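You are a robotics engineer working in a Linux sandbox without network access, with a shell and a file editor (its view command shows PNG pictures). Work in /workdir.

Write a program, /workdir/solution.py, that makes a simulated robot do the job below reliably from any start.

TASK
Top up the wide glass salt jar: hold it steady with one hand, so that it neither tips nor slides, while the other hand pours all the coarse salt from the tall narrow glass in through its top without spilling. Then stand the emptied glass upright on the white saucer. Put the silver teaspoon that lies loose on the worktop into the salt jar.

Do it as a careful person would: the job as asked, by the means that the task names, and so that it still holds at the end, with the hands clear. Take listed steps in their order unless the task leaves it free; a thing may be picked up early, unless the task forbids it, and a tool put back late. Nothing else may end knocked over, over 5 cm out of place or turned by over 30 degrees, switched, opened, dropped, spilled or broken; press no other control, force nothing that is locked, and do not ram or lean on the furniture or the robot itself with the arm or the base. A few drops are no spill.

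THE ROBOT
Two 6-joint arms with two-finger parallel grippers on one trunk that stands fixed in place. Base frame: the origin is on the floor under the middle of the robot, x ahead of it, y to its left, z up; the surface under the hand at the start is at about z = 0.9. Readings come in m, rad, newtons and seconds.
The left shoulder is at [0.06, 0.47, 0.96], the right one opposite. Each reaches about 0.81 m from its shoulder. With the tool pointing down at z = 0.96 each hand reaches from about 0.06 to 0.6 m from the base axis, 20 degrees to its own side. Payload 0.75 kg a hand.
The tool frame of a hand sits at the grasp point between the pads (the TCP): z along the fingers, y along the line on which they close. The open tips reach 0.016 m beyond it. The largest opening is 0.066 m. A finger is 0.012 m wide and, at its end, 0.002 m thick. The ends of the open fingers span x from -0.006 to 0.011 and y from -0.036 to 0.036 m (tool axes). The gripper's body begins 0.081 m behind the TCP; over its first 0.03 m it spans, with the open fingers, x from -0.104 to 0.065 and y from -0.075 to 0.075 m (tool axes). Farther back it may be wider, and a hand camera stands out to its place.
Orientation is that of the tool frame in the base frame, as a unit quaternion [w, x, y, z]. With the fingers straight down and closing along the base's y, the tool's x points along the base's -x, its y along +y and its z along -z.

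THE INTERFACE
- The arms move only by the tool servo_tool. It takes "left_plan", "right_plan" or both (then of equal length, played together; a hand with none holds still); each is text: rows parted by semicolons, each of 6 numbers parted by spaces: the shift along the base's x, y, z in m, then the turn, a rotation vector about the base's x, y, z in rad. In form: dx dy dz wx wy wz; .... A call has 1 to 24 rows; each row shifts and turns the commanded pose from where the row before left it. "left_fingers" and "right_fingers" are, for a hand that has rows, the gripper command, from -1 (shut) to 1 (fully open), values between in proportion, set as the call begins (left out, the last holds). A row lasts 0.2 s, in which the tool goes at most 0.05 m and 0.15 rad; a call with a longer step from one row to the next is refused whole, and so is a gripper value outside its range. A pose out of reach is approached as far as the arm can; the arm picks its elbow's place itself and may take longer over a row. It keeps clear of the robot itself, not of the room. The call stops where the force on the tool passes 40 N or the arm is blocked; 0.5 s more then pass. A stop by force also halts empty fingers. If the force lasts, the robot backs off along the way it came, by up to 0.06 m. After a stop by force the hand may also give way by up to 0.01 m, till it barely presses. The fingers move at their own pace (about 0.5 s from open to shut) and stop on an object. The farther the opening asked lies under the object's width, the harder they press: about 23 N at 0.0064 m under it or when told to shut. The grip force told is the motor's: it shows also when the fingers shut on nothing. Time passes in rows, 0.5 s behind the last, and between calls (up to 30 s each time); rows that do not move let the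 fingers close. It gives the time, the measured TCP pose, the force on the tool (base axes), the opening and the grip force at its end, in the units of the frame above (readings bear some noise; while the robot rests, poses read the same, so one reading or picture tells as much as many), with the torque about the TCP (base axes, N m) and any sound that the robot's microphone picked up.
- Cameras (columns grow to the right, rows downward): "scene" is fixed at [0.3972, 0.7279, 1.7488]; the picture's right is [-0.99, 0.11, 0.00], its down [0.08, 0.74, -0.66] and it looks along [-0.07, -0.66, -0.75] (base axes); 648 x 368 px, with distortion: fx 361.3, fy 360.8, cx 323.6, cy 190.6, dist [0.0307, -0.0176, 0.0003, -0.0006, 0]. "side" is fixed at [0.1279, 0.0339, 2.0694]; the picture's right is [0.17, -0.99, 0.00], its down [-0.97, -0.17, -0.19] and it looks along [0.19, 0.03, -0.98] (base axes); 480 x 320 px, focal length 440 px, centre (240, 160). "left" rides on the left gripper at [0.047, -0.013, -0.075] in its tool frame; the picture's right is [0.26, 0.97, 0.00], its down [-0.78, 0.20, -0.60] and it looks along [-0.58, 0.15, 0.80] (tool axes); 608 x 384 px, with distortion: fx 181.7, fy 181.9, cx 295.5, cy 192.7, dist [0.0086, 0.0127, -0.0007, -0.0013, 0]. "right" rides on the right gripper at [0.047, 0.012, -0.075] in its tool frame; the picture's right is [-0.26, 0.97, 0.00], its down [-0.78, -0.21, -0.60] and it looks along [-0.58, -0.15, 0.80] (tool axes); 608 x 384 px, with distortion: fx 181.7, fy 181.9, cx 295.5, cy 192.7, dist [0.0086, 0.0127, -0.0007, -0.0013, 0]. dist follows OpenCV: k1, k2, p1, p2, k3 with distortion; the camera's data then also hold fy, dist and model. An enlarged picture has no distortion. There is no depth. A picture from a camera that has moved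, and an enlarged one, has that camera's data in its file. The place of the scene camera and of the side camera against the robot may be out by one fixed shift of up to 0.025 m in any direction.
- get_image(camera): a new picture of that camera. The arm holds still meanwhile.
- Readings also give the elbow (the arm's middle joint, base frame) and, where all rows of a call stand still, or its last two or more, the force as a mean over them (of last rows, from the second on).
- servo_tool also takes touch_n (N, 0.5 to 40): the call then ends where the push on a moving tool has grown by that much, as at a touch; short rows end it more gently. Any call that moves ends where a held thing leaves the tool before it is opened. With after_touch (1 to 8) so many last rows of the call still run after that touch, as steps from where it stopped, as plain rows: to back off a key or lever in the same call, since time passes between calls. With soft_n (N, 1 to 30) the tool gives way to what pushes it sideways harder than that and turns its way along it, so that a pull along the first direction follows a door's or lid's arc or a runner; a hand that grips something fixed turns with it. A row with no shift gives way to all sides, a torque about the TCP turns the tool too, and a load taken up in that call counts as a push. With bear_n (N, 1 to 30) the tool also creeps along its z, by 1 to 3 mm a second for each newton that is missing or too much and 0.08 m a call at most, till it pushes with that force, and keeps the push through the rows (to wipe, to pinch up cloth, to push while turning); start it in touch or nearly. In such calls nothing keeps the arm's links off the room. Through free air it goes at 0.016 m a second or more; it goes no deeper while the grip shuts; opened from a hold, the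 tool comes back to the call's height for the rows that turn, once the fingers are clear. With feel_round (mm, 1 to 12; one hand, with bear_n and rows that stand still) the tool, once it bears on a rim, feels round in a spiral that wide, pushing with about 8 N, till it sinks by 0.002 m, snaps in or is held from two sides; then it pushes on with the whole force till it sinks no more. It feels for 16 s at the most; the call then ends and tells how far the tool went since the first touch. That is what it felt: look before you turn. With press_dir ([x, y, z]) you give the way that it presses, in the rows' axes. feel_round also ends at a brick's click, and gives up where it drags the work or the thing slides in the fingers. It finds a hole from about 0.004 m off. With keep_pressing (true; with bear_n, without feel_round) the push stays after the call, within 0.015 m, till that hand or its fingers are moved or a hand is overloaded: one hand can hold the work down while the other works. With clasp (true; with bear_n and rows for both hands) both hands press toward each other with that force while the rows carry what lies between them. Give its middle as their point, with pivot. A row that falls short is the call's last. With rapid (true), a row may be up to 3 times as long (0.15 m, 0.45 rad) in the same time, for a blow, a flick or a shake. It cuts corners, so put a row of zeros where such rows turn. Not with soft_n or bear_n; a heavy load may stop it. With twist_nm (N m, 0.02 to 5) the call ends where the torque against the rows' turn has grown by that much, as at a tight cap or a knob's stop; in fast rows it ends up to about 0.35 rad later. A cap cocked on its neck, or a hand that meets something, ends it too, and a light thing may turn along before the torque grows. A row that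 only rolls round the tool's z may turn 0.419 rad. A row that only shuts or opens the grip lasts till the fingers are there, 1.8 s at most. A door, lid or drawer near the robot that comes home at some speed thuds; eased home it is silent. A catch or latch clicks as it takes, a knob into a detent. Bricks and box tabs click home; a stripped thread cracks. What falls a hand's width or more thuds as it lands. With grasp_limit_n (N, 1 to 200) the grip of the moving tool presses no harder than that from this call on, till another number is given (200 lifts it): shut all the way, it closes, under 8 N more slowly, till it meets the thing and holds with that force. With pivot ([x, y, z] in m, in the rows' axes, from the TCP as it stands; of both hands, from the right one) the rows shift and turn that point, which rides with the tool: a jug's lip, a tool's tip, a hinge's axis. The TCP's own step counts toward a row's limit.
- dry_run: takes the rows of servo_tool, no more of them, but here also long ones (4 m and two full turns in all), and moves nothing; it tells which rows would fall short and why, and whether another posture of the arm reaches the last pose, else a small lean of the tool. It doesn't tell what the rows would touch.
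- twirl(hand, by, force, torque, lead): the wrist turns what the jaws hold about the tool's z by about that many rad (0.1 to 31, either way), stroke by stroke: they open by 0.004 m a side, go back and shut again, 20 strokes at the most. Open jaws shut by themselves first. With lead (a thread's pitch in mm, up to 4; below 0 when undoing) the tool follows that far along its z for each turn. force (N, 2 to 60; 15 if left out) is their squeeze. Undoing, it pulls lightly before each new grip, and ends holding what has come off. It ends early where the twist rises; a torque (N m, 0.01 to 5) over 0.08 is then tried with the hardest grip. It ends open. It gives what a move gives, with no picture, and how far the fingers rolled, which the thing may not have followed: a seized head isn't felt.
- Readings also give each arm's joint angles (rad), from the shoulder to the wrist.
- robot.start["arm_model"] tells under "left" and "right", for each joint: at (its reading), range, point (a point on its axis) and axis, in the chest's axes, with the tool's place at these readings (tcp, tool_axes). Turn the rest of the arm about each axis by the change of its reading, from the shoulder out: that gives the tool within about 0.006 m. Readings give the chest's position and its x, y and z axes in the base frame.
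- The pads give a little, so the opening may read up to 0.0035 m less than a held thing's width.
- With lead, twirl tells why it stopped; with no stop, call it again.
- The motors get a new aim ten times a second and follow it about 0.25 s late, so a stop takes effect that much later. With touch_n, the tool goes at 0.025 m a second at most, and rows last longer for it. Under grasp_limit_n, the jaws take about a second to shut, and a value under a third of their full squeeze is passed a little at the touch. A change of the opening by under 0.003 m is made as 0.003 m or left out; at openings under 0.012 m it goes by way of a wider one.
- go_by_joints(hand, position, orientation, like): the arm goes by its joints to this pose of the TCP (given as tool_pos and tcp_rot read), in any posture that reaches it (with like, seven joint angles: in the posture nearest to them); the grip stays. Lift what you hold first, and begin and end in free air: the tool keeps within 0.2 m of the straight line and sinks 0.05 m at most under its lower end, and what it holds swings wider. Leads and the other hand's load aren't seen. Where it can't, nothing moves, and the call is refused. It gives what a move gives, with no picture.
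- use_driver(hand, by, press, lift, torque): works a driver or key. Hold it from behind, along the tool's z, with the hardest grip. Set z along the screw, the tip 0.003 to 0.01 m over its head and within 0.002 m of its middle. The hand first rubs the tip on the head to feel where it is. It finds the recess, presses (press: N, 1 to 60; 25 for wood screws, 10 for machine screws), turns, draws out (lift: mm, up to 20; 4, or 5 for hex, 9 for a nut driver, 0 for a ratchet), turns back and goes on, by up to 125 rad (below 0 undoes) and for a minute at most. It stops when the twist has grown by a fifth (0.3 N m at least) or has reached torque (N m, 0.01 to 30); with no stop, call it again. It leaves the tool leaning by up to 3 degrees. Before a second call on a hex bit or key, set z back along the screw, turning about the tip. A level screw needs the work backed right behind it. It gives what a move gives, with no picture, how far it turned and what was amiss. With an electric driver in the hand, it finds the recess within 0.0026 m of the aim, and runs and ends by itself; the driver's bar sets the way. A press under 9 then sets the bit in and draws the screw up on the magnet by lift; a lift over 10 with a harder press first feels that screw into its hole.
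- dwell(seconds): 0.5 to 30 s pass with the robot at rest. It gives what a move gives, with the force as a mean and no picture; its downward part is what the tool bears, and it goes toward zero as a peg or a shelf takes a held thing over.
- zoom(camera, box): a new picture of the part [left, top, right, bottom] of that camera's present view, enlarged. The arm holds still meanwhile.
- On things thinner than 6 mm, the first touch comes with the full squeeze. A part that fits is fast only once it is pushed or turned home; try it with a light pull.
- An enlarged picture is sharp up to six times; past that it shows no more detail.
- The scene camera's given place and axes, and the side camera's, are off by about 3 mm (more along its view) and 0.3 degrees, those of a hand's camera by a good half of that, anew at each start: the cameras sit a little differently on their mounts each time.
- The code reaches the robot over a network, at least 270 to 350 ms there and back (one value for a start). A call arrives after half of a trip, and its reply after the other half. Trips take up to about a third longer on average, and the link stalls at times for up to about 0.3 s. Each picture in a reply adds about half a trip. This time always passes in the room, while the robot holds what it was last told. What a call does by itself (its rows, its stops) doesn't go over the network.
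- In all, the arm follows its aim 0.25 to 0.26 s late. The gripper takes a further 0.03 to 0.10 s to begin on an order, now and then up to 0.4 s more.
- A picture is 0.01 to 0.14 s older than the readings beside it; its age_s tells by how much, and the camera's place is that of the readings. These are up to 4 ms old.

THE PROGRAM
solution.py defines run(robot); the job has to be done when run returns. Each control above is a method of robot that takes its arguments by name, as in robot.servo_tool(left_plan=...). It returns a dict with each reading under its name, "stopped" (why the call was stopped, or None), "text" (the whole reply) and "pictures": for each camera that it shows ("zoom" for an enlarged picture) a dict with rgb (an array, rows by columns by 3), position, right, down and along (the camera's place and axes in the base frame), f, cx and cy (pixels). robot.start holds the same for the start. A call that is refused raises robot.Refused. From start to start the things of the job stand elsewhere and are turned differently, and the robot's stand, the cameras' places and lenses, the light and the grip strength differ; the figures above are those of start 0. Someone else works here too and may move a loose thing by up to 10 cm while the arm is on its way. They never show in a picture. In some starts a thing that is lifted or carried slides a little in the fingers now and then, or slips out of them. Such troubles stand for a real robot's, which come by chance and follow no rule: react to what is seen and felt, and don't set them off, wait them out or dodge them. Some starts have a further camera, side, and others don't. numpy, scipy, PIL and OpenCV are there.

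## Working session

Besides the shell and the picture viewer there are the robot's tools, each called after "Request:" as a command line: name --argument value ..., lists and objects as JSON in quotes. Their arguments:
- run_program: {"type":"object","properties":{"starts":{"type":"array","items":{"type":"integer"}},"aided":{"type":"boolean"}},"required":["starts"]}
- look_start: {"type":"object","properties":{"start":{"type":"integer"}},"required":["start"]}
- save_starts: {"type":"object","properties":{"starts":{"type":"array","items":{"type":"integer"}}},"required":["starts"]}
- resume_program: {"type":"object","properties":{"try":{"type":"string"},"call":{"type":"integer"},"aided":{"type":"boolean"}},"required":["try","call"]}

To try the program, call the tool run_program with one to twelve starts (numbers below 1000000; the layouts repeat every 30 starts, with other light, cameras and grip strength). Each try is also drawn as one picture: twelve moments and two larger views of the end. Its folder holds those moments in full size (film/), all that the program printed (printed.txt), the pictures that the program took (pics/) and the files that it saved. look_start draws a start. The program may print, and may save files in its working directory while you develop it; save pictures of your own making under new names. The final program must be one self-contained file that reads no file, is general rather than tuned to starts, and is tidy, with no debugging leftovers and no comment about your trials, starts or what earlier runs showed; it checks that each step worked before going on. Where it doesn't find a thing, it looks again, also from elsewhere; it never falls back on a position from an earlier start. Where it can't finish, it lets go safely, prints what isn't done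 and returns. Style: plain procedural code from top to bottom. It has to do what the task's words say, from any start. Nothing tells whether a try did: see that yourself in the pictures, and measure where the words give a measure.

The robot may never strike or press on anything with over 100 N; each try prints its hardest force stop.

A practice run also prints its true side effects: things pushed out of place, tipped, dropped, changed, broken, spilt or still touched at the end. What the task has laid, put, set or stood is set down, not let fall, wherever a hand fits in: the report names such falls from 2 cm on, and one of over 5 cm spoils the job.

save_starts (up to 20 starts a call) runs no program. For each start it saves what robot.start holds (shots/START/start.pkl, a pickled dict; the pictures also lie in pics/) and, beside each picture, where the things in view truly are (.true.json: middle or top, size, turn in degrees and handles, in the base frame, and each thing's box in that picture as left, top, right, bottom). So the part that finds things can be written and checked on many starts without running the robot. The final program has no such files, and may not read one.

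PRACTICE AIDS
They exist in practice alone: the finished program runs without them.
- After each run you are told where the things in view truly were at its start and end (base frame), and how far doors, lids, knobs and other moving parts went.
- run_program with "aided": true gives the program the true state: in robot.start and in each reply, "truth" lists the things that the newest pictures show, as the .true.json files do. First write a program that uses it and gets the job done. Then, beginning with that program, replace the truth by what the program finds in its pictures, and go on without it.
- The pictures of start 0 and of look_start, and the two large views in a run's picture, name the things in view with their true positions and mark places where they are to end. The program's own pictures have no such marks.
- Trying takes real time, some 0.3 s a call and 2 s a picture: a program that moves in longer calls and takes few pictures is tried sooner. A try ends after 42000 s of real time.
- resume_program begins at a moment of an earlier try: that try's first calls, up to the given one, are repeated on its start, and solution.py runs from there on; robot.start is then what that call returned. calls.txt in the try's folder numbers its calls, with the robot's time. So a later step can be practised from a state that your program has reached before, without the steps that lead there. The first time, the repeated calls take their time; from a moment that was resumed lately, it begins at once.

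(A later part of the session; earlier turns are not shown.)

```bash
cd /workdir; cat parts/50_room* parts/55_move* parts/60_plan*
```

```text
# ---------------------------------------------------------------- room for the arms

JAR_RADIUS, JAR_HEIGHT, JAR_WALL = 0.063, 0.119, 0.005
GLASS_RADIUS, GLASS_FOOT, GLASS_HEIGHT = 0.031, 0.026, 0.125
SAUCER_RADIUS, SAUCER_HEIGHT, SAUCER_WELL = 0.062, 0.014, 0.0065
SPOON_LENGTH = 0.135
OPEN = 0.066
CLUTTER_HEIGHT = 0.15                       # assumed at most for whatever else stands on the worktop
HEADROOM = 0.5                              # under the wall cupboards
VOXEL = 0.01
SPACE = np.stack(np.meshgrid(np.arange(0.14, 0.82, VOXEL), np.arange(-0.62, 0.68, VOXEL),
                             TOP + np.arange(0.01, 0.3, VOXEL), indexing="ij"), -1)

# Standing things as tubes: inner radius, outer radius, height.
TUBES = {"jar": (JAR_RADIUS - JAR_WALL, JAR_RADIUS, JAR_HEIGHT), "glass": (0, GLASS_RADIUS, GLASS_HEIGHT),
         "saucer": (0, SAUCER_RADIUS, SAUCER_HEIGHT)}

# Bodies as balls (x, y, z, radius) in the tool's frame; a finger's y counts from its pad.
FINGER = np.array([[0.002, 0.003, 0.011, 0.005], [-0.005, 0.005, 0, 0.006], [0.007, 0.005, 0, 0.006],
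                   [-0.010, 0.008, -0.015, 0.008], [0.009, 0.008, -0.015, 0.008],
                   [-0.014, 0.011, -0.030, 0.011], [0.009, 0.011, -0.030, 0.011],
                   [-0.019, 0.014, -0.048, 0.014], [0.011, 0.014, -0.048, 0.014], [-0.005, 0.012, -0.068, 0.02]])
PALM = np.array([[-0.005, y, -0.088, 0.022] for y in np.linspace(-0.06, 0.06, 5)]
                + [[0.048, 0, -0.084, 0.021], [0.025, 0, -0.1, 0.02], [-0.01, 0, -0.116, 0.035],
                   [-0.055, 0, -0.12, 0.025], [-0.086, 0, -0.114, 0.032],
                   [0, 0, -0.155, 0.035], [0, 0, -0.2, 0.04]])
NO_LOAD = np.zeros((0, 4))


def carry_points(pose, points):
    """Points given in the frame of each pose, in the frame that the poses are given in."""
    return pose[0][..., None, :] + points @ np.swapaxes(pose[1], -1, -2)


def arm_balls(arm, joints, opening, load=NO_LOAD):
    """Centres and radii of the balls that make up an arm: first the fingers, then its load."""
    elbow, wrist, tcp, axes = forward(arm, joints)
    finger = FINGER + [0, opening / 2, 0, 0]
    rigid = np.vstack([finger, finger * [1, -1, 1, 1], load, PALM])
    links = [start[..., None, :] + np.linspace(0, 0.8, 5)[:, None] * (end - start)[..., None, :]
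             for start, end in ((elbow, wrist), (elbow, arm["shoulder"]))]
    return (np.concatenate([carry_points((tcp, axes), rigid[:, :3])] + links, -2).astype(np.float32),
            np.r_[rigid[:, 3], [0.045] * 10].astype(np.float32))


def open_view(world, shot):
    """Mask of the pixels of a shot that no arm hides."""
    rows, columns = shot["light"].shape
    grid = np.stack(np.meshgrid(np.arange(0, columns, 4), np.arange(0, rows, 4)), -1).astype(np.float32) + 1.5
    rays = pixel_rays(shot, grid)
    place, axes = camera_pose(world, shot)
    hidden = np.zeros(grid.shape[:2], bool)
    for hand in HANDS:
        joints = shot["joints"][hand] + world["calibration"][OFFSETS[hand]]
        centres, radii = arm_balls(world["arm"][hand], joints, shot["opening"][hand])
        if hand == shot["camera"]:
            centres, radii = centres[:2 * len(FINGER)], radii[:2 * len(FINGER)] + 0.001
        else:
            radii = radii + 0.012
        local = (centres - place) @ axes
        hidden |= (rays @ local.T > np.sqrt(np.maximum((local**2).sum(1) - radii**2, 0))).any(-1)
    mask = cv2.resize((~hidden).astype(np.float32), (columns, rows), interpolation=cv2.INTER_LINEAR)
    return np.pad(mask[2:-2, 2:-2], 2)


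def clutter_distances(occupied):
    occupied = occupied & (SPACE[..., 2] < TOP + CLUTTER_HEIGHT) & (SPACE[..., 0] > 0.28)
    return (ndimage.distance_transform_edt(~occupied) * VOXEL).astype(np.float32)


def map_clutter(world, shots):
    """Whatever else stands about: the space through which no shot sees bare worktop or a thing of the job."""
    occupied = np.ones(SPACE.shape[:3], bool)
    for shot in shots:
        eye = camera_pose(world, shot)[0]
        known = (np.isfinite(plan_view(world, shot)[1]) | (PLAN[..., 0] < 0.3)).astype(np.uint8)
        for name, (thing, _) in world["things"].items():
            _, radius, top = TUBES.get(name, (0, SPOON_LENGTH / 2, 0))
            for height in np.linspace(0, top, 8):
                spread = (eye[2] - TOP) / (eye[2] - TOP - height)
                centre = (eye + spread * (thing - eye) - PLAN[0, 0])[1::-1] / CELL
                cv2.circle(known, np.rint(centre).astype(int), int((spread * radius + 0.015) / CELL), 1, -1)
        known = cv2.morphologyEx(known, cv2.MORPH_CLOSE, np.ones((11, 11), np.uint8))
        landing = eye + (SPACE - eye) * (eye[2] - TOP) / np.maximum(eye[2] - SPACE[..., 2:], 1e-3)
        occupied &= sample(known, ((landing - PLAN[0, 0])[..., 1::-1] / CELL).astype(np.float32)) == 0
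    world["clutter"] = clutter_distances(occupied)


def ball_gaps(centres, others, other_radii):
    """Distance from each centre to the nearest of some other balls."""
    gaps = np.full(centres.shape[:-1], np.inf, np.float32)
    for radius in np.unique(other_radii):
        nearest = cKDTree(others[..., other_radii == radius, :].reshape(-1, 3))
        gaps = np.minimum(gaps, nearest.query(centres, distance_upper_bound=0.15)[0] - radius)
    return gaps


def clearance(world, hand, joints, opening, load=NO_LOAD, touching=(), other=None):
    """Least gap between an arm and the room.  Fingers and load may come near what is named in `touching`.

    The other arm counts where it is now, unless `other` gives its balls.
    """
    centres, radii = arm_balls(world["arm"][hand], joints, opening, load)
    x, y, height = centres[..., 0], centres[..., 1], centres[..., 2] - TOP
    voxels = np.clip(np.rint((centres - SPACE[0, 0, 0]) / VOXEL), 0, np.array(SPACE.shape[:3]) - 1).astype(int)
    gaps = {"worktop": height,
            "cupboards": np.maximum(HEADROOM - height, 0.5 - x),
            "clutter": world["clutter"][voxels[..., 0], voxels[..., 1], voxels[..., 2]]}
    for name, (inner, outer, top) in TUBES.items():
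        if name in world["things"]:
            foot = world["things"][name][0]
            apart = np.hypot(x - foot[0], y - foot[1])
            gaps[name] = np.hypot(np.maximum(np.maximum(apart - outer, inner - apart), 0),
                                  np.maximum(centres[..., 2] - foot[2] - top, 0))
    if other is None:
        twin = HANDS[1 - HANDS.index(hand)]
        other = arm_balls(world["arm"][twin], true_joints(world, twin), world["opening"][twin], world["load"][twin])
    gaps["arm"] = ball_gaps(centres, *other) - 0.008
    for name in touching:
        if name in gaps:
            gaps[name][..., :2 * len(FINGER) + len(load)] = 1
    return (np.min(list(gaps.values()), 0) - radii).min(-1)


def strain(world, hand, joints):
    """Cost of postures: below 1 while well away from joint limits, full stretch and a straight wrist."""
    arm = world["arm"][hand]
    spare = np.minimum(joints - arm["range"][:, 0], arm["range"][:, 1] - joints).min(-1)
    return (np.exp((0.18 - spare) / 0.04) + np.exp((0.38 - joints[..., 2] + arm["bend"]) / 0.07)
            + np.exp((0.3 - joints[..., 4]) / 0.06))


def effort(world, hand, joints, opening, margin=0.008, **details):
    """Cost of postures from strain and from gaps narrower than `margin`; large where out of reach."""
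    cost = np.full(joints.shape[:-1], 1e4)
    fair = strain(world, hand, joints) < 1e3
    if fair.any():
        tight = (margin - clearance(world, hand, joints[fair], opening, **details)) / (0.5 * margin)
        cost[fair] = strain(world, hand, joints[fair]) + np.where(tight < 3, np.exp(np.minimum(tight, 3)), 7 * tight)
    return cost


# ---------------------------------------------------------------- moving

FRICTION = np.array([0.003, 0.014, 0.011, 0.003, 0.005, 0.003])    # how far each joint trails its aim
SAG = np.array([0, -0.007, -0.007, 0, 0, 0])                       # and how far its weight pulls it off


def take_readings(world, reply):
    for hand in HANDS:
        arm = world["arm"][hand]
        world["joints"][hand] = np.array(reply[hand + "_joint angles"])[arm["used"]] * arm["sense"]
        world["opening"][hand] = reply[hand + "_opening"]


def true_joints(world, hand):
    return world["joints"][hand] + world["calibration"][OFFSETS[hand]]


def tool_pose(world, hand):
    return forward(world["arm"][hand], true_joints(world, hand))[2:]


def steps_between(arm, joints):
    """Shift and turn of the tool from each posture to the next."""
    _, _, tcp, axes = forward(arm, joints)
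    return np.hstack([np.diff(tcp, axis=0), to_rotvec(axes[1:] @ np.swapaxes(axes[:-1], -1, -2))])


def rows_needed(steps):
    return np.maximum(np.linalg.norm(steps[:, :3], axis=1) / 0.045, np.linalg.norm(steps[:, 3:], axis=1) / 0.14)


def play_rows(robot, world, hand, rows, **options):
    """Send rows to the servo, in as many calls as it takes; False if one was cut short."""
    for part in np.array_split(rows, -(-len(rows) // 24)):
        plan = "; ".join(" ".join(f"{value:.6f}" for value in row) for row in part)
        reply = robot.servo_tool(**{hand + "_plan": plan}, **options)
        take_readings(world, reply)
        if reply["stopped"] or "out of reach" in reply["text"]:
            world["aim"][hand] = world["joints"][hand]
            return False
    return True


def follow(robot, world, hand, path, pace=0.7, boldness=1.0):
    """Move through a list of true postures, leading each joint by a share of its friction; False if stopped."""
    arm = world["arm"][hand]
    path = np.vstack([world["joints"][hand], path - world["calibration"][OFFSETS[hand]]])
    length = np.maximum(rows_needed(steps_between(arm, path)), np.abs(np.diff(path, axis=0)).max(1) / 0.2)
    along = np.r_[0, np.cumsum(length + 1e-6)]
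    count = int(np.ceil(along[-1] / pace)) + 2
    speeds = np.minimum(np.minimum(np.arange(count), np.arange(count)[::-1]) + 1, 3)
    marks = np.r_[0, np.cumsum(speeds)] * along[-1] / speeds.sum()
    path = np.array([np.interp(marks, along, joint) for joint in path.T]).T
    aims, lead, sag = [world["aim"][hand]], world["aim"][hand] - path[0], world["sag"][hand]
    low, high = sag - boldness * FRICTION, sag + boldness * FRICTION
    for before, after in zip(path, path[1:]):
        lead = np.clip(lead + 6 * (after - before), np.minimum(lead, low), np.maximum(lead, high))
        aims.append(after + lead)
    steps = steps_between(arm, np.array(aims))
    parts = np.maximum(np.ceil(rows_needed(steps)), 1).astype(int)
    world["aim"][hand] = aims[-1]
    rows = np.vstack([np.repeat(steps / parts[:, None], parts, axis=0), np.zeros((1, 6))])
    if not play_rows(robot, world, hand, rows):
        return False
    led = (np.abs(lead - sag) > 0.99 * FRICTION) & (np.abs(path[-1] - path[0]) > 0.01)
    learnt = aims[-1] - world["joints"][hand] - FRICTION * np.sign(lead - sag)
    world["sag"][hand] = np.where(led, np.clip(learnt, SAG - 0.025, SAG + 0.025), sag)
    return True


def settle(robot, world, hand, pose, within):
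    """Take out what is left between the tool and a pose close by."""
    joints = inverse(world["arm"][hand], *pose)
    for boldness in (0.4, 0.6, 0.8):
        if np.linalg.norm(tool_pose(world, hand)[0] - pose[0]) < within:
            break
        if not (np.isfinite(joints).all() and follow(robot, world, hand, joints, boldness=boldness)):
            return False
    return True


def straight_path(world, hand, start, goal, count=12):
    """Postures along the straight line between two poses."""
    share = np.linspace(0, 1, count + 1)[1:, None]
    return inverse(world["arm"][hand], start[0] + share * (goal[0] - start[0]),
                   from_rotvec(share * to_rotvec(goal[1] @ start[1].T)) @ start[1])


def go_straight(robot, world, hand, pose, pace=0.35, within=0.01):
    """Move the tool in a straight line; False if that is out of reach or the arm was stopped."""
    path = straight_path(world, hand, tool_pose(world, hand), pose)
    return bool(np.isfinite(path).all() and follow(robot, world, hand, path, pace)
                and settle(robot, world, hand, pose, within))


def raised(pose, height):
    return pose[0] + height * UP, pose[1]


def nudge_aim(robot, world, hand, height):
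    arm = world["arm"][hand]
    aim = inverse(arm, *raised(forward(arm, world["aim"][hand])[2:], height))
    if np.isfinite(aim).all():
        world["aim"][hand] = aim
        return play_rows(robot, world, hand, np.array([[0, 0, height, 0, 0, 0]]))


def sink_to_touch(robot, world, hand, depth, step=0.002):
    """Sink in small steps till the hand no longer follows, then ease the push; False if nothing was met."""
    start, least = tool_pose(world, hand)[0][2], 0
    for sunk in np.arange(step, depth + 2 * step, step):
        if not nudge_aim(robot, world, hand, -step):
            return False
        lag = sunk - (start - tool_pose(world, hand)[0][2])
        least = min(least, lag)
        if lag - least > 0.0025:
            return nudge_aim(robot, world, hand, lag - least)
    return False


def set_fingers(robot, world, hand, opening, force=200):
    options = {hand + "_fingers": float(np.clip(2 * opening / OPEN - 1, -1, 1)), "grasp_limit_n": force}
    play_rows(robot, world, hand, np.zeros((1, 6)), **options)
    return world["opening"][hand]


def find_route(world, hand, start, goal, postures, spread, **details):
    """A smooth and clear path between two settings, which `postures` turns into joint angles; or None."""
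    share = np.linspace(0, 1, 26)[:, None]
    blend = np.hstack([(1 - share)**3, 3 * share * (1 - share)**2, 3 * share**2 * (1 - share), share**3])
    best = np.array([start, (2 * start + goal) / 3, (start + 2 * goal) / 3, goal])
    random = np.random.default_rng(0)
    for scale in (1, 1, 0.6, 0.3, 0.15):
        curves = best + (scale * spread * random.normal(size=(60, 4, len(start))) * np.linspace(0, 1, 60)[:, None, None]
                         * np.array([0, 1, 1, 0])[:, None])
        paths = postures(blend @ curves)
        cost = effort(world, hand, paths, world["opening"][hand], 0.02, load=world["load"][hand], **details)
        steps = np.nan_to_num(np.linalg.norm(np.diff(paths, axis=1) * [1, 1, 1, 0.4, 0.4, 0.3], axis=-1), nan=1)
        total = (steps * (1 + cost[:, 1:] + cost[:, :-1])).sum(1) + 1e3 * (steps > 0.3).sum(1)
        best, path, worst = curves[total.argmin()], paths[total.argmin()], cost[total.argmin()]
    if total.min() < 1e3 and worst.max() < max(6, 1.2 * worst[[0, -1]].max()):
        return path


def travel(robot, world, hand, pose):
    """Take a hand to a pose by any clear way; False if there is none or the arm was stopped."""
    joints = inverse(world["arm"][hand], *pose)
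    if not np.isfinite(joints).all():
        return False
    path = find_route(world, hand, true_joints(world, hand), joints, lambda settings: settings,
                      np.array([0.3, 0.5, 0.5, 0.3, 0.5, 0.2]))
    return path is not None and follow(robot, world, hand, path)


# ---------------------------------------------------------------- planning the pour

SIDE_GRASPS = ((12 * DEG, 0.067), (18 * DEG, 0.057), (24 * DEG, 0.051))     # the tool's pitch and height
GRASP_AHEAD = 0.004                         # the glass's axis lies this far beyond the TCP
STAND_OFF = 0.08                            # a hand pauses this far before what it takes
RIM_OPENING = 0.034
HEADINGS = np.arange(-90, 150, 7.5) * DEG
NOBODY = (np.full((1, 3), 9.0), np.zeros(1))

# The pour: tilt of the glass, its lip's distance before the jar's axis and height over the jar's rim.
POUR = np.array([[1, 0.095, 0.032], [20, 0.078, 0.047], [40, 0.05, 0.056], [55, 0.033, 0.053], [70, 0.027, 0.042],
                 [85, 0.025, 0.03], [100, 0.024, 0.02], [115, 0.022, 0.016], [130, 0.02, 0.016]]) * [DEG, 1, 1]


def side_grip(pitch, height):
    """Pose of the glass's foot in the frame of a tool that has taken it from the side."""
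    axes = tool_axes(0.0, pitch)
    return -height * axes[2] + [0, 0, GRASP_AHEAD], axes.T


def glass_balls(grip):
    rings = [np.c_[(radius - size) * heading_vector(np.arange(count) * 2 * np.pi / count) + height * UP, [size] * count]
             for radius, height, size, count in ((GLASS_FOOT, 0.006, 0.008, 6), (0.028, 0.035, 0.028, 1),
                                                 (0.029, 0.07, 0.029, 1), (0.03, 0.096, 0.03, 1),
                                                 (GLASS_RADIUS, 0.119, 0.008, 8))]
    balls = np.vstack(rings)
    return np.c_[carry_points(grip, balls[:, :3]), balls[:, 3]]


def tool_for(grip, place, axes):
    """The tool pose that brings a gripped thing to this pose."""
    tool = axes @ grip[1].T
    return place - tool @ grip[0], tool


def backed_off(pose, distance):
    distance = np.asarray(distance)[..., None]
    position = pose[0] - distance * pose[1][..., 2]
    return position, np.broadcast_to(pose[1], position.shape + (3,))


def pour_poses(jar, heading, side, dip, short):
    """Poses of the glass as it rolls to one side about an axis that dips below `heading`.

    With `short` the lip keeps to the hand's side of the jar, which saves reach.
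    """
    tilt, back, rise = POUR.T[:, :, None]
    roll = side * np.arccos((np.cos(tilt[:, 0]) - np.sin(dip)**2) / np.cos(dip)**2)
    axes = about(2, heading) @ about(1, dip) @ about(0, roll) @ about(1, -dip)
    mouth = axes[..., 2]
    toward = mouth * [1, 1, 0] / np.sin(tilt)
    inward = toward + short[..., None] * heading_vector(heading)
    lip = jar - back * inward / np.linalg.norm(inward, axis=-1, keepdims=True) + (JAR_HEIGHT + rise) * UP
    return lip - GLASS_RADIUS * (np.cos(tilt) * toward - np.sin(tilt) * UP) - GLASS_HEIGHT * mouth, axes


def posture_distance(one, other):
    return np.nan_to_num((((one - other) * [1, 1, 1, 0.6, 0.5, 0.3])**2).sum(-1), nan=1e4)


def without(world, name):
    return {**world, "things": {key: thing for key, thing in world["things"].items() if key != name}}


def side_approaches(world, grip, foot):
    """Cost and posture, for each of HEADINGS, of the open right hand round a glass that stands at `foot`."""
    pose = tool_for(grip, foot, about(2, HEADINGS))
    joints = inverse(world["arm"]["right"], *backed_off(pose, np.linspace(0, STAND_OFF, 4)[:, None]))
    cost = effort(without(world, "glass"), "right", joints, OPEN, other=NOBODY).max(0)
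    return cost + 3 * posture_distance(joints[0], joints[-1]), joints[0]


def pour_options(world, grip, other=NOBODY):
    """Ways to pour with this grip, with their cost, the later way to the saucer included."""
    ways = combinations(HEADINGS, [-1, 1], np.array([-20, -10, 0, 12]) * DEG, [0, 1])
    poses = pour_poses(world["things"]["jar"][0], *ways.T[:, :, None])
    joints = inverse(world["arm"]["right"], *tool_for(grip, *poses))
    cost = effort(without(world, "glass"), "right", joints, 2 * GLASS_FOOT, load=glass_balls(grip), other=other).max(1)
    cost += posture_distance(joints[:, 1:], joints[:, :-1]).sum(1) + 0.7 * ways[:, 3]
    standing, at_saucer = side_approaches(world, grip, world["things"]["saucer"][0] + SAUCER_WELL * UP)
    cost += (standing + 0.2 * posture_distance(joints[:, :1], at_saucer)).min(1)
    return ways, joints, cost


def off_rim(pose, share=1):
    """The pose from which the hand comes down on the jar's rim, or a share of the way to it."""
    return pose[0] + share * 0.027 * (UP - pose[1][..., 2]), pose[1]


def rim_holds(world):
    """Left-hand poses that pinch the jar's rim: azimuth on the rim, pose, and the way in as postures."""
    azimuth, sense, pitch, roll = combinations(np.arange(24) * 15 * DEG, [-1, 1],
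                                               np.array([35, 45, 60, 75, 90]) * DEG, [0, np.pi]).T
    heading = azimuth + sense * np.pi / 2
    position = (world["things"]["jar"][0] + (JAR_HEIGHT - 0.004) * UP + (JAR_RADIUS - JAR_WALL) * heading_vector(azimuth)
                + 0.008 * np.cos(pitch)[:, None] * heading_vector(heading))
    axes = tool_axes(heading, pitch, roll)
    joints = inverse(world["arm"]["left"], *off_rim((position, axes), np.array([0, 0.5, 1])[:, None, None]))
    cost = effort(world, "left", joints, 0.03, touching=["jar"], other=NOBODY).max(0) + np.cos(pitch)**2
    good = cost < 10
    return position[good], axes[good], joints[:, good], cost[good]


def choose_pour(world, options):
    """Of several ways to pour, the best one that leaves room for a hand on the rim."""
    position, axes, joints, hold_cost = rim_holds(world)
    centres, radii = arm_balls(world["arm"]["left"], joints[0], 0.01)
    best = None
    for option in sorted(options, key=lambda option: option["cost"])[:60]:
        if option["cost"] > 30 or not len(position):
            break
        swept = arm_balls(world["arm"]["right"], option["postures"], OPEN, glass_balls(option["grip"]))
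        gap = (ball_gaps(centres, *swept) - radii).min(-1)
        cost = option["cost"] + hold_cost + np.exp((0.02 - gap) / 0.008)
        if cost.min() < (best["cost"] if best else 30):
            best = {**option, "cost": cost.min(), "hold": (position[cost.argmin()], axes[cost.argmin()])}
    return best


def plan_hold(world):
    """The best pour with the glass as it is gripped, together with a hold of the jar; or None."""
    grip, now = world["grip"]["right"], true_joints(world, "right")
    return choose_pour(world, [{"cost": cost + 0.3 * posture_distance(joints[0], now), "grip": grip, "postures": joints}
                               for _, joints, cost in zip(*pour_options(world, grip))])


def plan_grasp(world):
    """The best grasp of the glass that also allows a pour and a hold of the jar; or None."""
    options = []
    for pitch, height in SIDE_GRASPS:
        grip = side_grip(pitch, height)
        taking, at_glass = side_approaches(world, grip, world["things"]["glass"][0])
        for _, joints, cost in zip(*pour_options(world, grip)):
            total = cost + taking + 0.3 * posture_distance(joints[0], at_glass) - 5 * (pitch - 24 * DEG)
            options.append({"cost": total.min(), "grip": grip, "heading": HEADINGS[total.argmin()], "postures": joints})
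    return choose_pour(world, options)


def plan_regrasp(world):
    """The best grasp of the emptied glass with which it can be stood on the saucer; or None."""
    options = []
    for pitch, height in SIDE_GRASPS:
        grip = side_grip(pitch, height)
        taking, _ = side_approaches(world, grip, world["things"]["glass"][0])
        placing, _ = side_approaches(world, grip, world["things"]["saucer"][0] + SAUCER_WELL * UP)
        options.append({"cost": taking.min() + placing.min(), "grip": grip, "heading": HEADINGS[taking.argmin()]})
    return min((option for option in options if option["cost"] < 30), key=lambda option: option["cost"], default=None)


def plan_pour(world, stage):
    """The best way to pour for a glass that is at this stage of it, and the postures of all stages; or None."""
    ways, joints, cost = pour_options(world, world["grip"]["right"], None)
    best = (cost + (30 if stage else 0.3) * posture_distance(joints[:, stage], true_joints(world, "right"))).argmin()
    if cost[best] < 40:
        return ways[best], joints[best]
```

```bash
cd /workdir; cat parts/65_spoon* parts/70_see* parts/75_survey*
```

```text
# ---------------------------------------------------------------- planning the spoon's way

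SPOON_GRASP = -0.042                        # along the spoon, from its middle toward the bowl
SPOON_OPENING = 0.03
SALT_LEVEL = 0.02                           # the salt in the jar reaches at least this high
SPOON = np.array([[x, 0, 0.005, 0.006] for x in np.linspace(-0.062, 0.02, 9)]
                 + [[0.036, 0, 0.005, 0.011], [0.047, 0, 0.005, 0.014], [0.057, 0, 0.005, 0.011]])


def spoon_grip(pitch, lean, roll):
    """Pose of the spoon in the frame of a tool that pinches its handle with the tips on the worktop."""
    axes = about(0, lean) @ tool_axes(0.0, pitch, roll)
    tips = np.array([[x, y, 0.016] for x in (-0.006, 0.011) for y in (-0.007, 0.007)]) @ axes.T
    position = np.array([SPOON_GRASP, 0, 0.003]) - tips.mean(0)
    position[2] = -tips[:, 2].min()
    return -position @ axes, axes.T


def spoon_balls(grip):
    return np.c_[carry_points(grip, SPOON[:, :3]), SPOON[:, 3]]


def spoon_in_jar(jar, floor, heading, slope, twist):
    """Poses of the spoon with its bowl's tip on a level inside the jar, close to the wall."""
    axes = about(2, heading) @ about(1, slope) @ about(0, twist)
    tip = jar + 0.04 * heading_vector(heading) + floor[:, None] * UP
    return tip - axes @ [SPOON_LENGTH / 2, 0, 0.004], axes


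def best_way_in(world, grip):
    """The best way to lay the gripped spoon on the salt: its cost, and the tool's pose over the jar and in it."""
    floor, heading, slope, twist = combinations(SALT_LEVEL + np.array([0, 0.012, 0.03]), np.arange(24) * 15 * DEG,
                                                np.array([35, 45, 55, 65]) * DEG, np.arange(-2, 3) * 20 * DEG).T
    position, axes = tool_for(grip, *spoon_in_jar(world["things"]["jar"][0], floor, heading, slope, twist))
    line = position + np.linspace(0, JAR_HEIGHT + 0.025 - floor, 5)[..., None] * UP
    cost = effort(world, "left", inverse(world["arm"]["left"], line, axes), 0.02, load=spoon_balls(grip)).max(0)
    cost += 4 * (slope - 35 * DEG) + twist**2 + 200 * (floor - SALT_LEVEL)
    best = cost.argmin()
    return cost[best], (line[-1, best], axes[best]), (position[best], axes[best])


def plan_spoon(world):
    """The best grip on the spoon with which it can also be laid into the jar; or None."""
    options = []
    for pitch, lean, roll in combinations([50, 60, 75, 90, 105, 120], [0, -12, 12, -24, 24], [0, 180]) * DEG:
        grip = spoon_grip(pitch, lean, roll)
        position, axes = tool_for(grip, *world["things"]["spoon"])
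        joints = inverse(world["arm"]["left"], position + np.array([[0], [0.03], [0.06]]) * UP, axes)
        cost = effort(world, "left", joints, SPOON_OPENING, touching=["worktop"]).max()
        options.append((cost + 25 * lean**2 + np.cos(pitch)**2, grip))
    options = sorted((option for option in options if option[0] < 15), key=lambda option: option[0])[:16]
    totals = [cost + best_way_in(world, grip)[0] for cost, grip in options]
    if totals and min(totals) < 30:
        return options[int(np.argmin(totals))][1]


# ---------------------------------------------------------------- finding things by their outlines

# Round things: radius and height of the lower and of the upper edge.
PROFILES = {"jar": (0.0605, 0.002, JAR_RADIUS, 0.118), "glass": (GLASS_FOOT, 0.002, 0.0305, GLASS_HEIGHT),
            "saucer": (SAUCER_RADIUS, 0.012, SAUCER_RADIUS, SAUCER_HEIGHT)}
# One side of the spoon, from the handle's end to the bowl's tip: the edge's place, and its slope outward.
SPOON_EDGE = np.array([[-0.0675, 0, 0.003, 180], [-0.064, 0.005, 0.003, 120], [-0.055, 0.0068, 0.003, 90],
                       [-0.04, 0.006, 0.004, 90], [-0.025, 0.005, 0.004, 90], [-0.01, 0.0042, 0.004, 90],
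                       [0.005, 0.0035, 0.005, 90], [0.017, 0.0032, 0.006, 90], [0.029, 0.009, 0.008, 135],
                       [0.036, 0.013, 0.008, 110], [0.045, 0.014, 0.008, 88], [0.054, 0.0122, 0.008, 70],
                       [0.062, 0.008, 0.008, 50], [0.0675, 0, 0.008, 0]]) * [1, 1, 1, DEG]


def outline(name, eye, grow):
    """Points in order round a thing's outline, grown by `grow`, as seen from `eye`; all in the thing's frame."""
    if name == "spoon":
        side = SPOON_EDGE[:, :3] + grow * heading_vector(SPOON_EDGE[:, 3])
        side[:, 1] = np.maximum(side[:, 1], 0)
        return np.vstack([side, side[-2:0:-1] * [1, -1, 1]])
    foot, low, rim, high = PROFILES[name]
    edge = np.arccos(np.minimum(rim / np.hypot(eye[..., :1], eye[..., 1:2]), 1))
    near, up = np.linspace(-1, 1, 11), np.linspace(0, 1, 10)[1:-1]
    top = np.where(eye[..., 2:] > high, np.pi + (np.pi - edge) * np.linspace(-1, 1, 17), edge * np.linspace(1, -1, 17))
    azimuth = np.concatenate([edge * near, edge + 0 * up, top, -edge + 0 * up], -1) + np.arctan2(eye[..., 1:2], eye[..., :1])
    share = np.r_[0 * near, up, np.ones(17), up[::-1]][:, None]
    return ((foot + grow + share * (rim - foot)) * heading_vector(azimuth)
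            + (low + share * (high - low) + (2 * share - 1) * grow / 2) * UP)


def eye_of(camera, poses):
    """The camera's place in the frame of each pose."""
    return np.einsum("...i,...ij->...j", camera[0] - poses[0], poses[1])


def visible_part(world, shot, name):
    """Mask of the pixels of a shot that show neither an arm nor a standing thing other than this one."""
    if "open" not in shot:
        shot["open"] = open_view(world, shot)
    mask, camera = shot["open"].copy(), camera_pose(world, shot)
    for other in {"jar", "glass"} & set(world["things"]) - {name}:
        pose = world["things"][other]
        pixels = to_pixels(shot, camera, carry_points(pose, outline(other, eye_of(camera, pose), 0.002)))
        if pixels.min() > -1e3:
            cv2.fillConvexPoly(mask, np.rint(pixels).astype(np.int32), 0)
    return mask


def outline_fit(world, shots, name, poses, reach):
    """For each pose, how clearly the shots show the thing lighter than its surroundings: up to 1."""
    total, seen = 0, 0.25
    for shot in shots:
        camera, visible = camera_pose(world, shot), visible_part(world, shot, name)
        blur = 0.45 * reach * shot["focal"][0] / max(np.linalg.norm(poses[0].mean(0) - camera[0]), 0.08)
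        light = cv2.GaussianBlur(shot["light"] + 8 * (name == "glass") * shot["green"], (0, 0), max(blur, 0.4))
        inner, outer = (carry_points(poses, outline(name, eye_of(camera, poses), grow)).astype(np.float32)
                        for grow in (-reach, reach))
        rays = outer - camera[0].astype(np.float32)
        behind = camera[0][:2] + rays[..., :2] * (TOP - camera[0][2]) / np.minimum(rays[..., 2:], -1e-3)
        rays /= np.linalg.norm(rays, axis=-1, keepdims=True)
        weight = np.linalg.norm(np.roll(rays, 1, -2) - np.roll(rays, -1, -2), axis=-1)
        weight *= np.where((np.abs(behind - [0.48, 0]) < [0.26, 0.5]).all(-1), 1, 0.3) / weight.sum(-1, keepdims=True)
        inner, outer = to_pixels(shot, camera, inner), to_pixels(shot, camera, outer)
        weight *= sample(visible, inner) * sample(visible, outer)
        total = total + (weight * np.tanh((sample(light, inner) - sample(light, outer)) / 0.5)).sum(-1)
        seen = seen + weight.sum(-1)
    return total / seen


def glass_fit(world, shot, poses, reach):
    """For each pose, how clearly a close shot shows the glass's green wall and its light rim: up to 1."""
    camera, reach = camera_pose(world, shot), max(reach, 0.0022)
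    image = cv2.GaussianBlur(np.dstack([shot["light"] / 0.08, shot["green"] / 0.012]), (0, 0),
                             2 * reach * shot["focal"][0])

    def values(points):
        return sample(image, to_pixels(shot, camera, carry_points(poses, points).astype(np.float32)))

    eye = eye_of(camera, poses)
    edge = np.arccos(np.minimum(0.028 / np.hypot(eye[..., :1], eye[..., 1:2]), 1))
    outward = heading_vector(np.arctan2(eye[..., 1:2], eye[..., :1]) + np.repeat([-1, 1], 16) * edge)
    share = np.tile(np.linspace(0.03, 0.97, 16), 2)[:, None]
    inside, outside = (values((0.0245 + 0.0045 * share + grow) * outward + share * GLASS_HEIGHT * UP)[..., 1]
                       for grow in (-reach, reach))
    wall = np.tanh(inside - outside) * (inside != 0) * (outside != 0)
    azimuth = np.arange(32) * 2 * np.pi / 32
    rim = 0.0295 * heading_vector(azimuth) + 0.1235 * UP
    across = np.cross(heading_vector(azimuth + np.pi / 2), rim - eye[..., None, :])
    across *= reach / np.linalg.norm(across, axis=-1, keepdims=True)
    ridge = np.tanh(values(rim) - np.maximum(values(rim + across), values(rim - across))) @ [0.65, 0.35]
    return (wall.mean(-1) + ridge.mean(-1)) / 2


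def standing(settings, height=TOP):
    """Poses of things that stand or lie at (x, y, heading)."""
    return settings * [1, 1, 0] + height * UP, about(2, settings[..., 2])


def heading_of(axes):
    return np.arctan2(axes[1, 0], axes[0, 0])


def refine(score, setting, steps):
    """Climb to the best setting within about three `steps`; return it with its score."""
    grid = combinations(*[step * np.arange(-2, 3) if step else [0] for step in steps])
    for scale in (1, 0.5, 0.25, 0.1):
        settings = setting + scale * grid
        setting = settings[score(settings, max(scale * steps[0], 0.001)).argmax()]
    return setting, score(setting[None], 0.003)[0]


def best_of(score, settings, steps, reach):
    """Refine the best few settings that lie apart; return the winner with its score."""
    scores, found = score(settings, reach), []
    for _ in range(4):
        best = settings[scores.argmax()]
        found.append(refine(score, best, steps))
        scores[(np.abs(settings - best) <= 6 * np.array(steps)).all(1)] = -1
    return max(found, key=lambda result: result[1])


def search(world, shots, name, low, high):
    """The best fitting (x, y, heading) of a thing in a rectangle of the worktop, and its fit."""
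    def fit(settings, reach):
        return outline_fit(world, shots, name, standing(settings), reach)

    def lone_fit(settings, reach):
        """A light strip that runs on beyond either end is no spoon."""
        along = 0.11 * heading_vector(settings[:, 2])
        return fit(settings, reach) - np.maximum(np.maximum(fit(settings + along, reach), fit(settings - along, reach)), 0)

    spoon = name == "spoon"
    settings = combinations(*(np.arange(a, b, 0.01) for a, b in zip(low, high)), np.arange(30 if spoon else 1) * 12 * DEG)
    for other in set(TUBES) & set(world["things"]) - {name}:
        if {name, other} != {"glass", "saucer"}:
            apart = np.linalg.norm(settings[:, :2] - world["things"][other][0][:2], axis=1)
            settings = settings[apart > TUBES[other][1] + TUBES.get(name, (0, 0))[1] - 0.015]
    rough = np.concatenate([fit(part, 0.008) for part in np.array_split(settings, len(settings) // 8000 + 1)])
    return best_of(lone_fit if spoon else fit, settings[rough.argsort()[-1500:]], [0.004, 0.004, 0.08 * spoon], 0.008)


# ---------------------------------------------------------------- looking round

# Where the left hand looks at the worktop from (position; heading, pitch, roll); the right one mirrors it.
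VIEWPOINTS = (((0.26, 0.08, 1.14), (25, 20, -160)), ((0.28, -0.03, 1.12), (-40, 20, 135)),
              ((0.29, -0.07, 1.13), (-95, 20, -30)), ((0.27, 0.02, 1.11), (-115, 65, -165)),
              ((0.47, 0.42, 1.12), (-95, 45, -10)))
LOOKOUTS = (((0.32, 0.38, 1.14), (-10, 35, 180)), ((0.34, 0.12, 1.14), (-40, 35, 180)),
            ((0.5, 0.2, 1.14), (-60, 35, 180)))
PARKED = ((0.07, 0.21, 1.07), (-88, 65, 0))
FOUND, SEEN = 0.33, 0.25                    # least fit of an outline: in a search, and in one close look


def go_to_viewpoint(robot, world, hand, viewpoint):
    mirror = 1 if hand == "left" else -1
    axes = tool_axes(*(np.array(viewpoint[1]) * [mirror, 1, mirror] * DEG))
    return travel(robot, world, hand, (np.array(viewpoint[0]) * [1, mirror, 1], axes))


def snap(robot, world, camera):
    return make_shot(world, camera, robot.get_image(camera=camera)["pictures"][camera])


def zoom_on(robot, world, camera, points):
    """An enlarged shot by a fixed camera that takes in these points; None if they are out of its view."""
    whole = world["overview"][camera]
    pixels = to_pixels(whole, camera_pose(world, whole), np.asarray(points))
    size = whole["light"].shape[::-1]
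    low, high = np.clip(pixels.min(0), 0, size), np.clip(pixels.max(0), 0, size)
    if (high - low).min() >= 12:
        box = [int(value) for value in np.r_[low, high]]
        return make_shot(world, camera, robot.zoom(camera=camera, box=box)["pictures"]["zoom"])


def picture_worktop(robot, world):
    """Shots of the worktop in strips, by each fixed camera."""
    strips = [combinations([0.24, 0.72], [y - 0.18, y + 0.18], [TOP]) for y in (-0.34, 0.02, 0.38)]
    return {camera: [shot for shot in (zoom_on(robot, world, camera, strip) for strip in strips) if shot]
            for camera in world["overview"]}


def tour(robot, world, viewpoints):
    """Shots by one hand after the other; both end parked."""
    shots = []
    for hand in HANDS:
        shots += [snap(robot, world, hand) for viewpoint in viewpoints if go_to_viewpoint(robot, world, hand, viewpoint)]
        go_to_viewpoint(robot, world, hand, PARKED)
    return shots


def find_things(world, shots):
    """Search the whole worktop for the loose things; those that don't show are dropped from the list."""
    names = [name for name in ("saucer", "jar", "glass", "spoon") if name in world["loose"]]
    for name in names:
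        world["things"].pop(name, None)
    for name in names:
        setting, fit = search(world, shots, name, (0.22, -0.52), (0.72, 0.54))
        if fit > FOUND:
            world["things"][name] = standing(setting)


def survey(robot, world):
    """Picture the worktop with every camera, calibrate arms and cameras by that, and find the things."""
    shots = tour(robot, world, VIEWPOINTS + (LOOKOUTS if world["survey"] else ()))
    world["survey"], world["tied"] = picture_worktop(robot, world), []
    calibrate(world, shots + (world["survey"]["scene"] if len(world["survey"]) > 1 else []), (44, 10, 4))
    if any(sum(bool(shot["ties"]) for shot in shots if shot["camera"] == hand) < 3 for hand in HANDS):
        return False
    shots += sum(world["survey"].values(), [])
    find_things(world, shots)
    if not world["loose"] <= set(world["things"]):
        return False
    map_clutter(world, shots)
    return True


def has_moved(before, after):
    return np.linalg.norm((after[0] - before[0])[:2]) > 0.012 or after[1][:, 0] @ before[1][:, 0] < 0.98


def look_round(robot, world, hands=()):
    """Look whether the loose things are still in their places, and follow those that were moved."""
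    corners = np.vstack([thing + combinations([-0.16, 0.16], [-0.16, 0.16], [0, 0.12])
                         for thing, _ in world["things"].values()])
    shots = [snap(robot, world, hand) for hand in hands]
    shots += [shot for shot in (zoom_on(robot, world, camera, corners) for camera in world["overview"]) if shot]
    for name in sorted(world["loose"] & set(world["things"])):
        place, axes = world["things"][name]
        still = outline_fit(world, shots, name, (place[None], axes[None]), 0.004)[0]
        if still < 0.5:
            setting, fit = search(world, shots, name, place[:2] - 0.13, place[:2] + 0.13)
            if fit > max(FOUND, still + 0.1) and has_moved((place, axes), standing(setting)):
                world["things"][name] = standing(setting)
    return shots


def close_look(world, shot, name):
    """Set a thing's place by a hand's camera alone, which is free of the arm's errors; False if it isn't there."""
    place, axes = world["things"][name]

    def fit(settings, reach):
        poses = standing(settings, place[2])
        return glass_fit(world, shot, poses, reach) if name == "glass" else outline_fit(world, [shot], name, poses, reach)

    nearby = np.arange(-0.012, 0.0121, 0.002)
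    setting, score = best_of(fit, combinations(place[0] + nearby, place[1] + nearby, [heading_of(axes)]),
                             [0.001, 0.001, 0.03 * (name == "spoon")], 0.004)
    if score > SEEN:
        world["things"][name] = standing(setting, place[2])
    return score > SEEN
```

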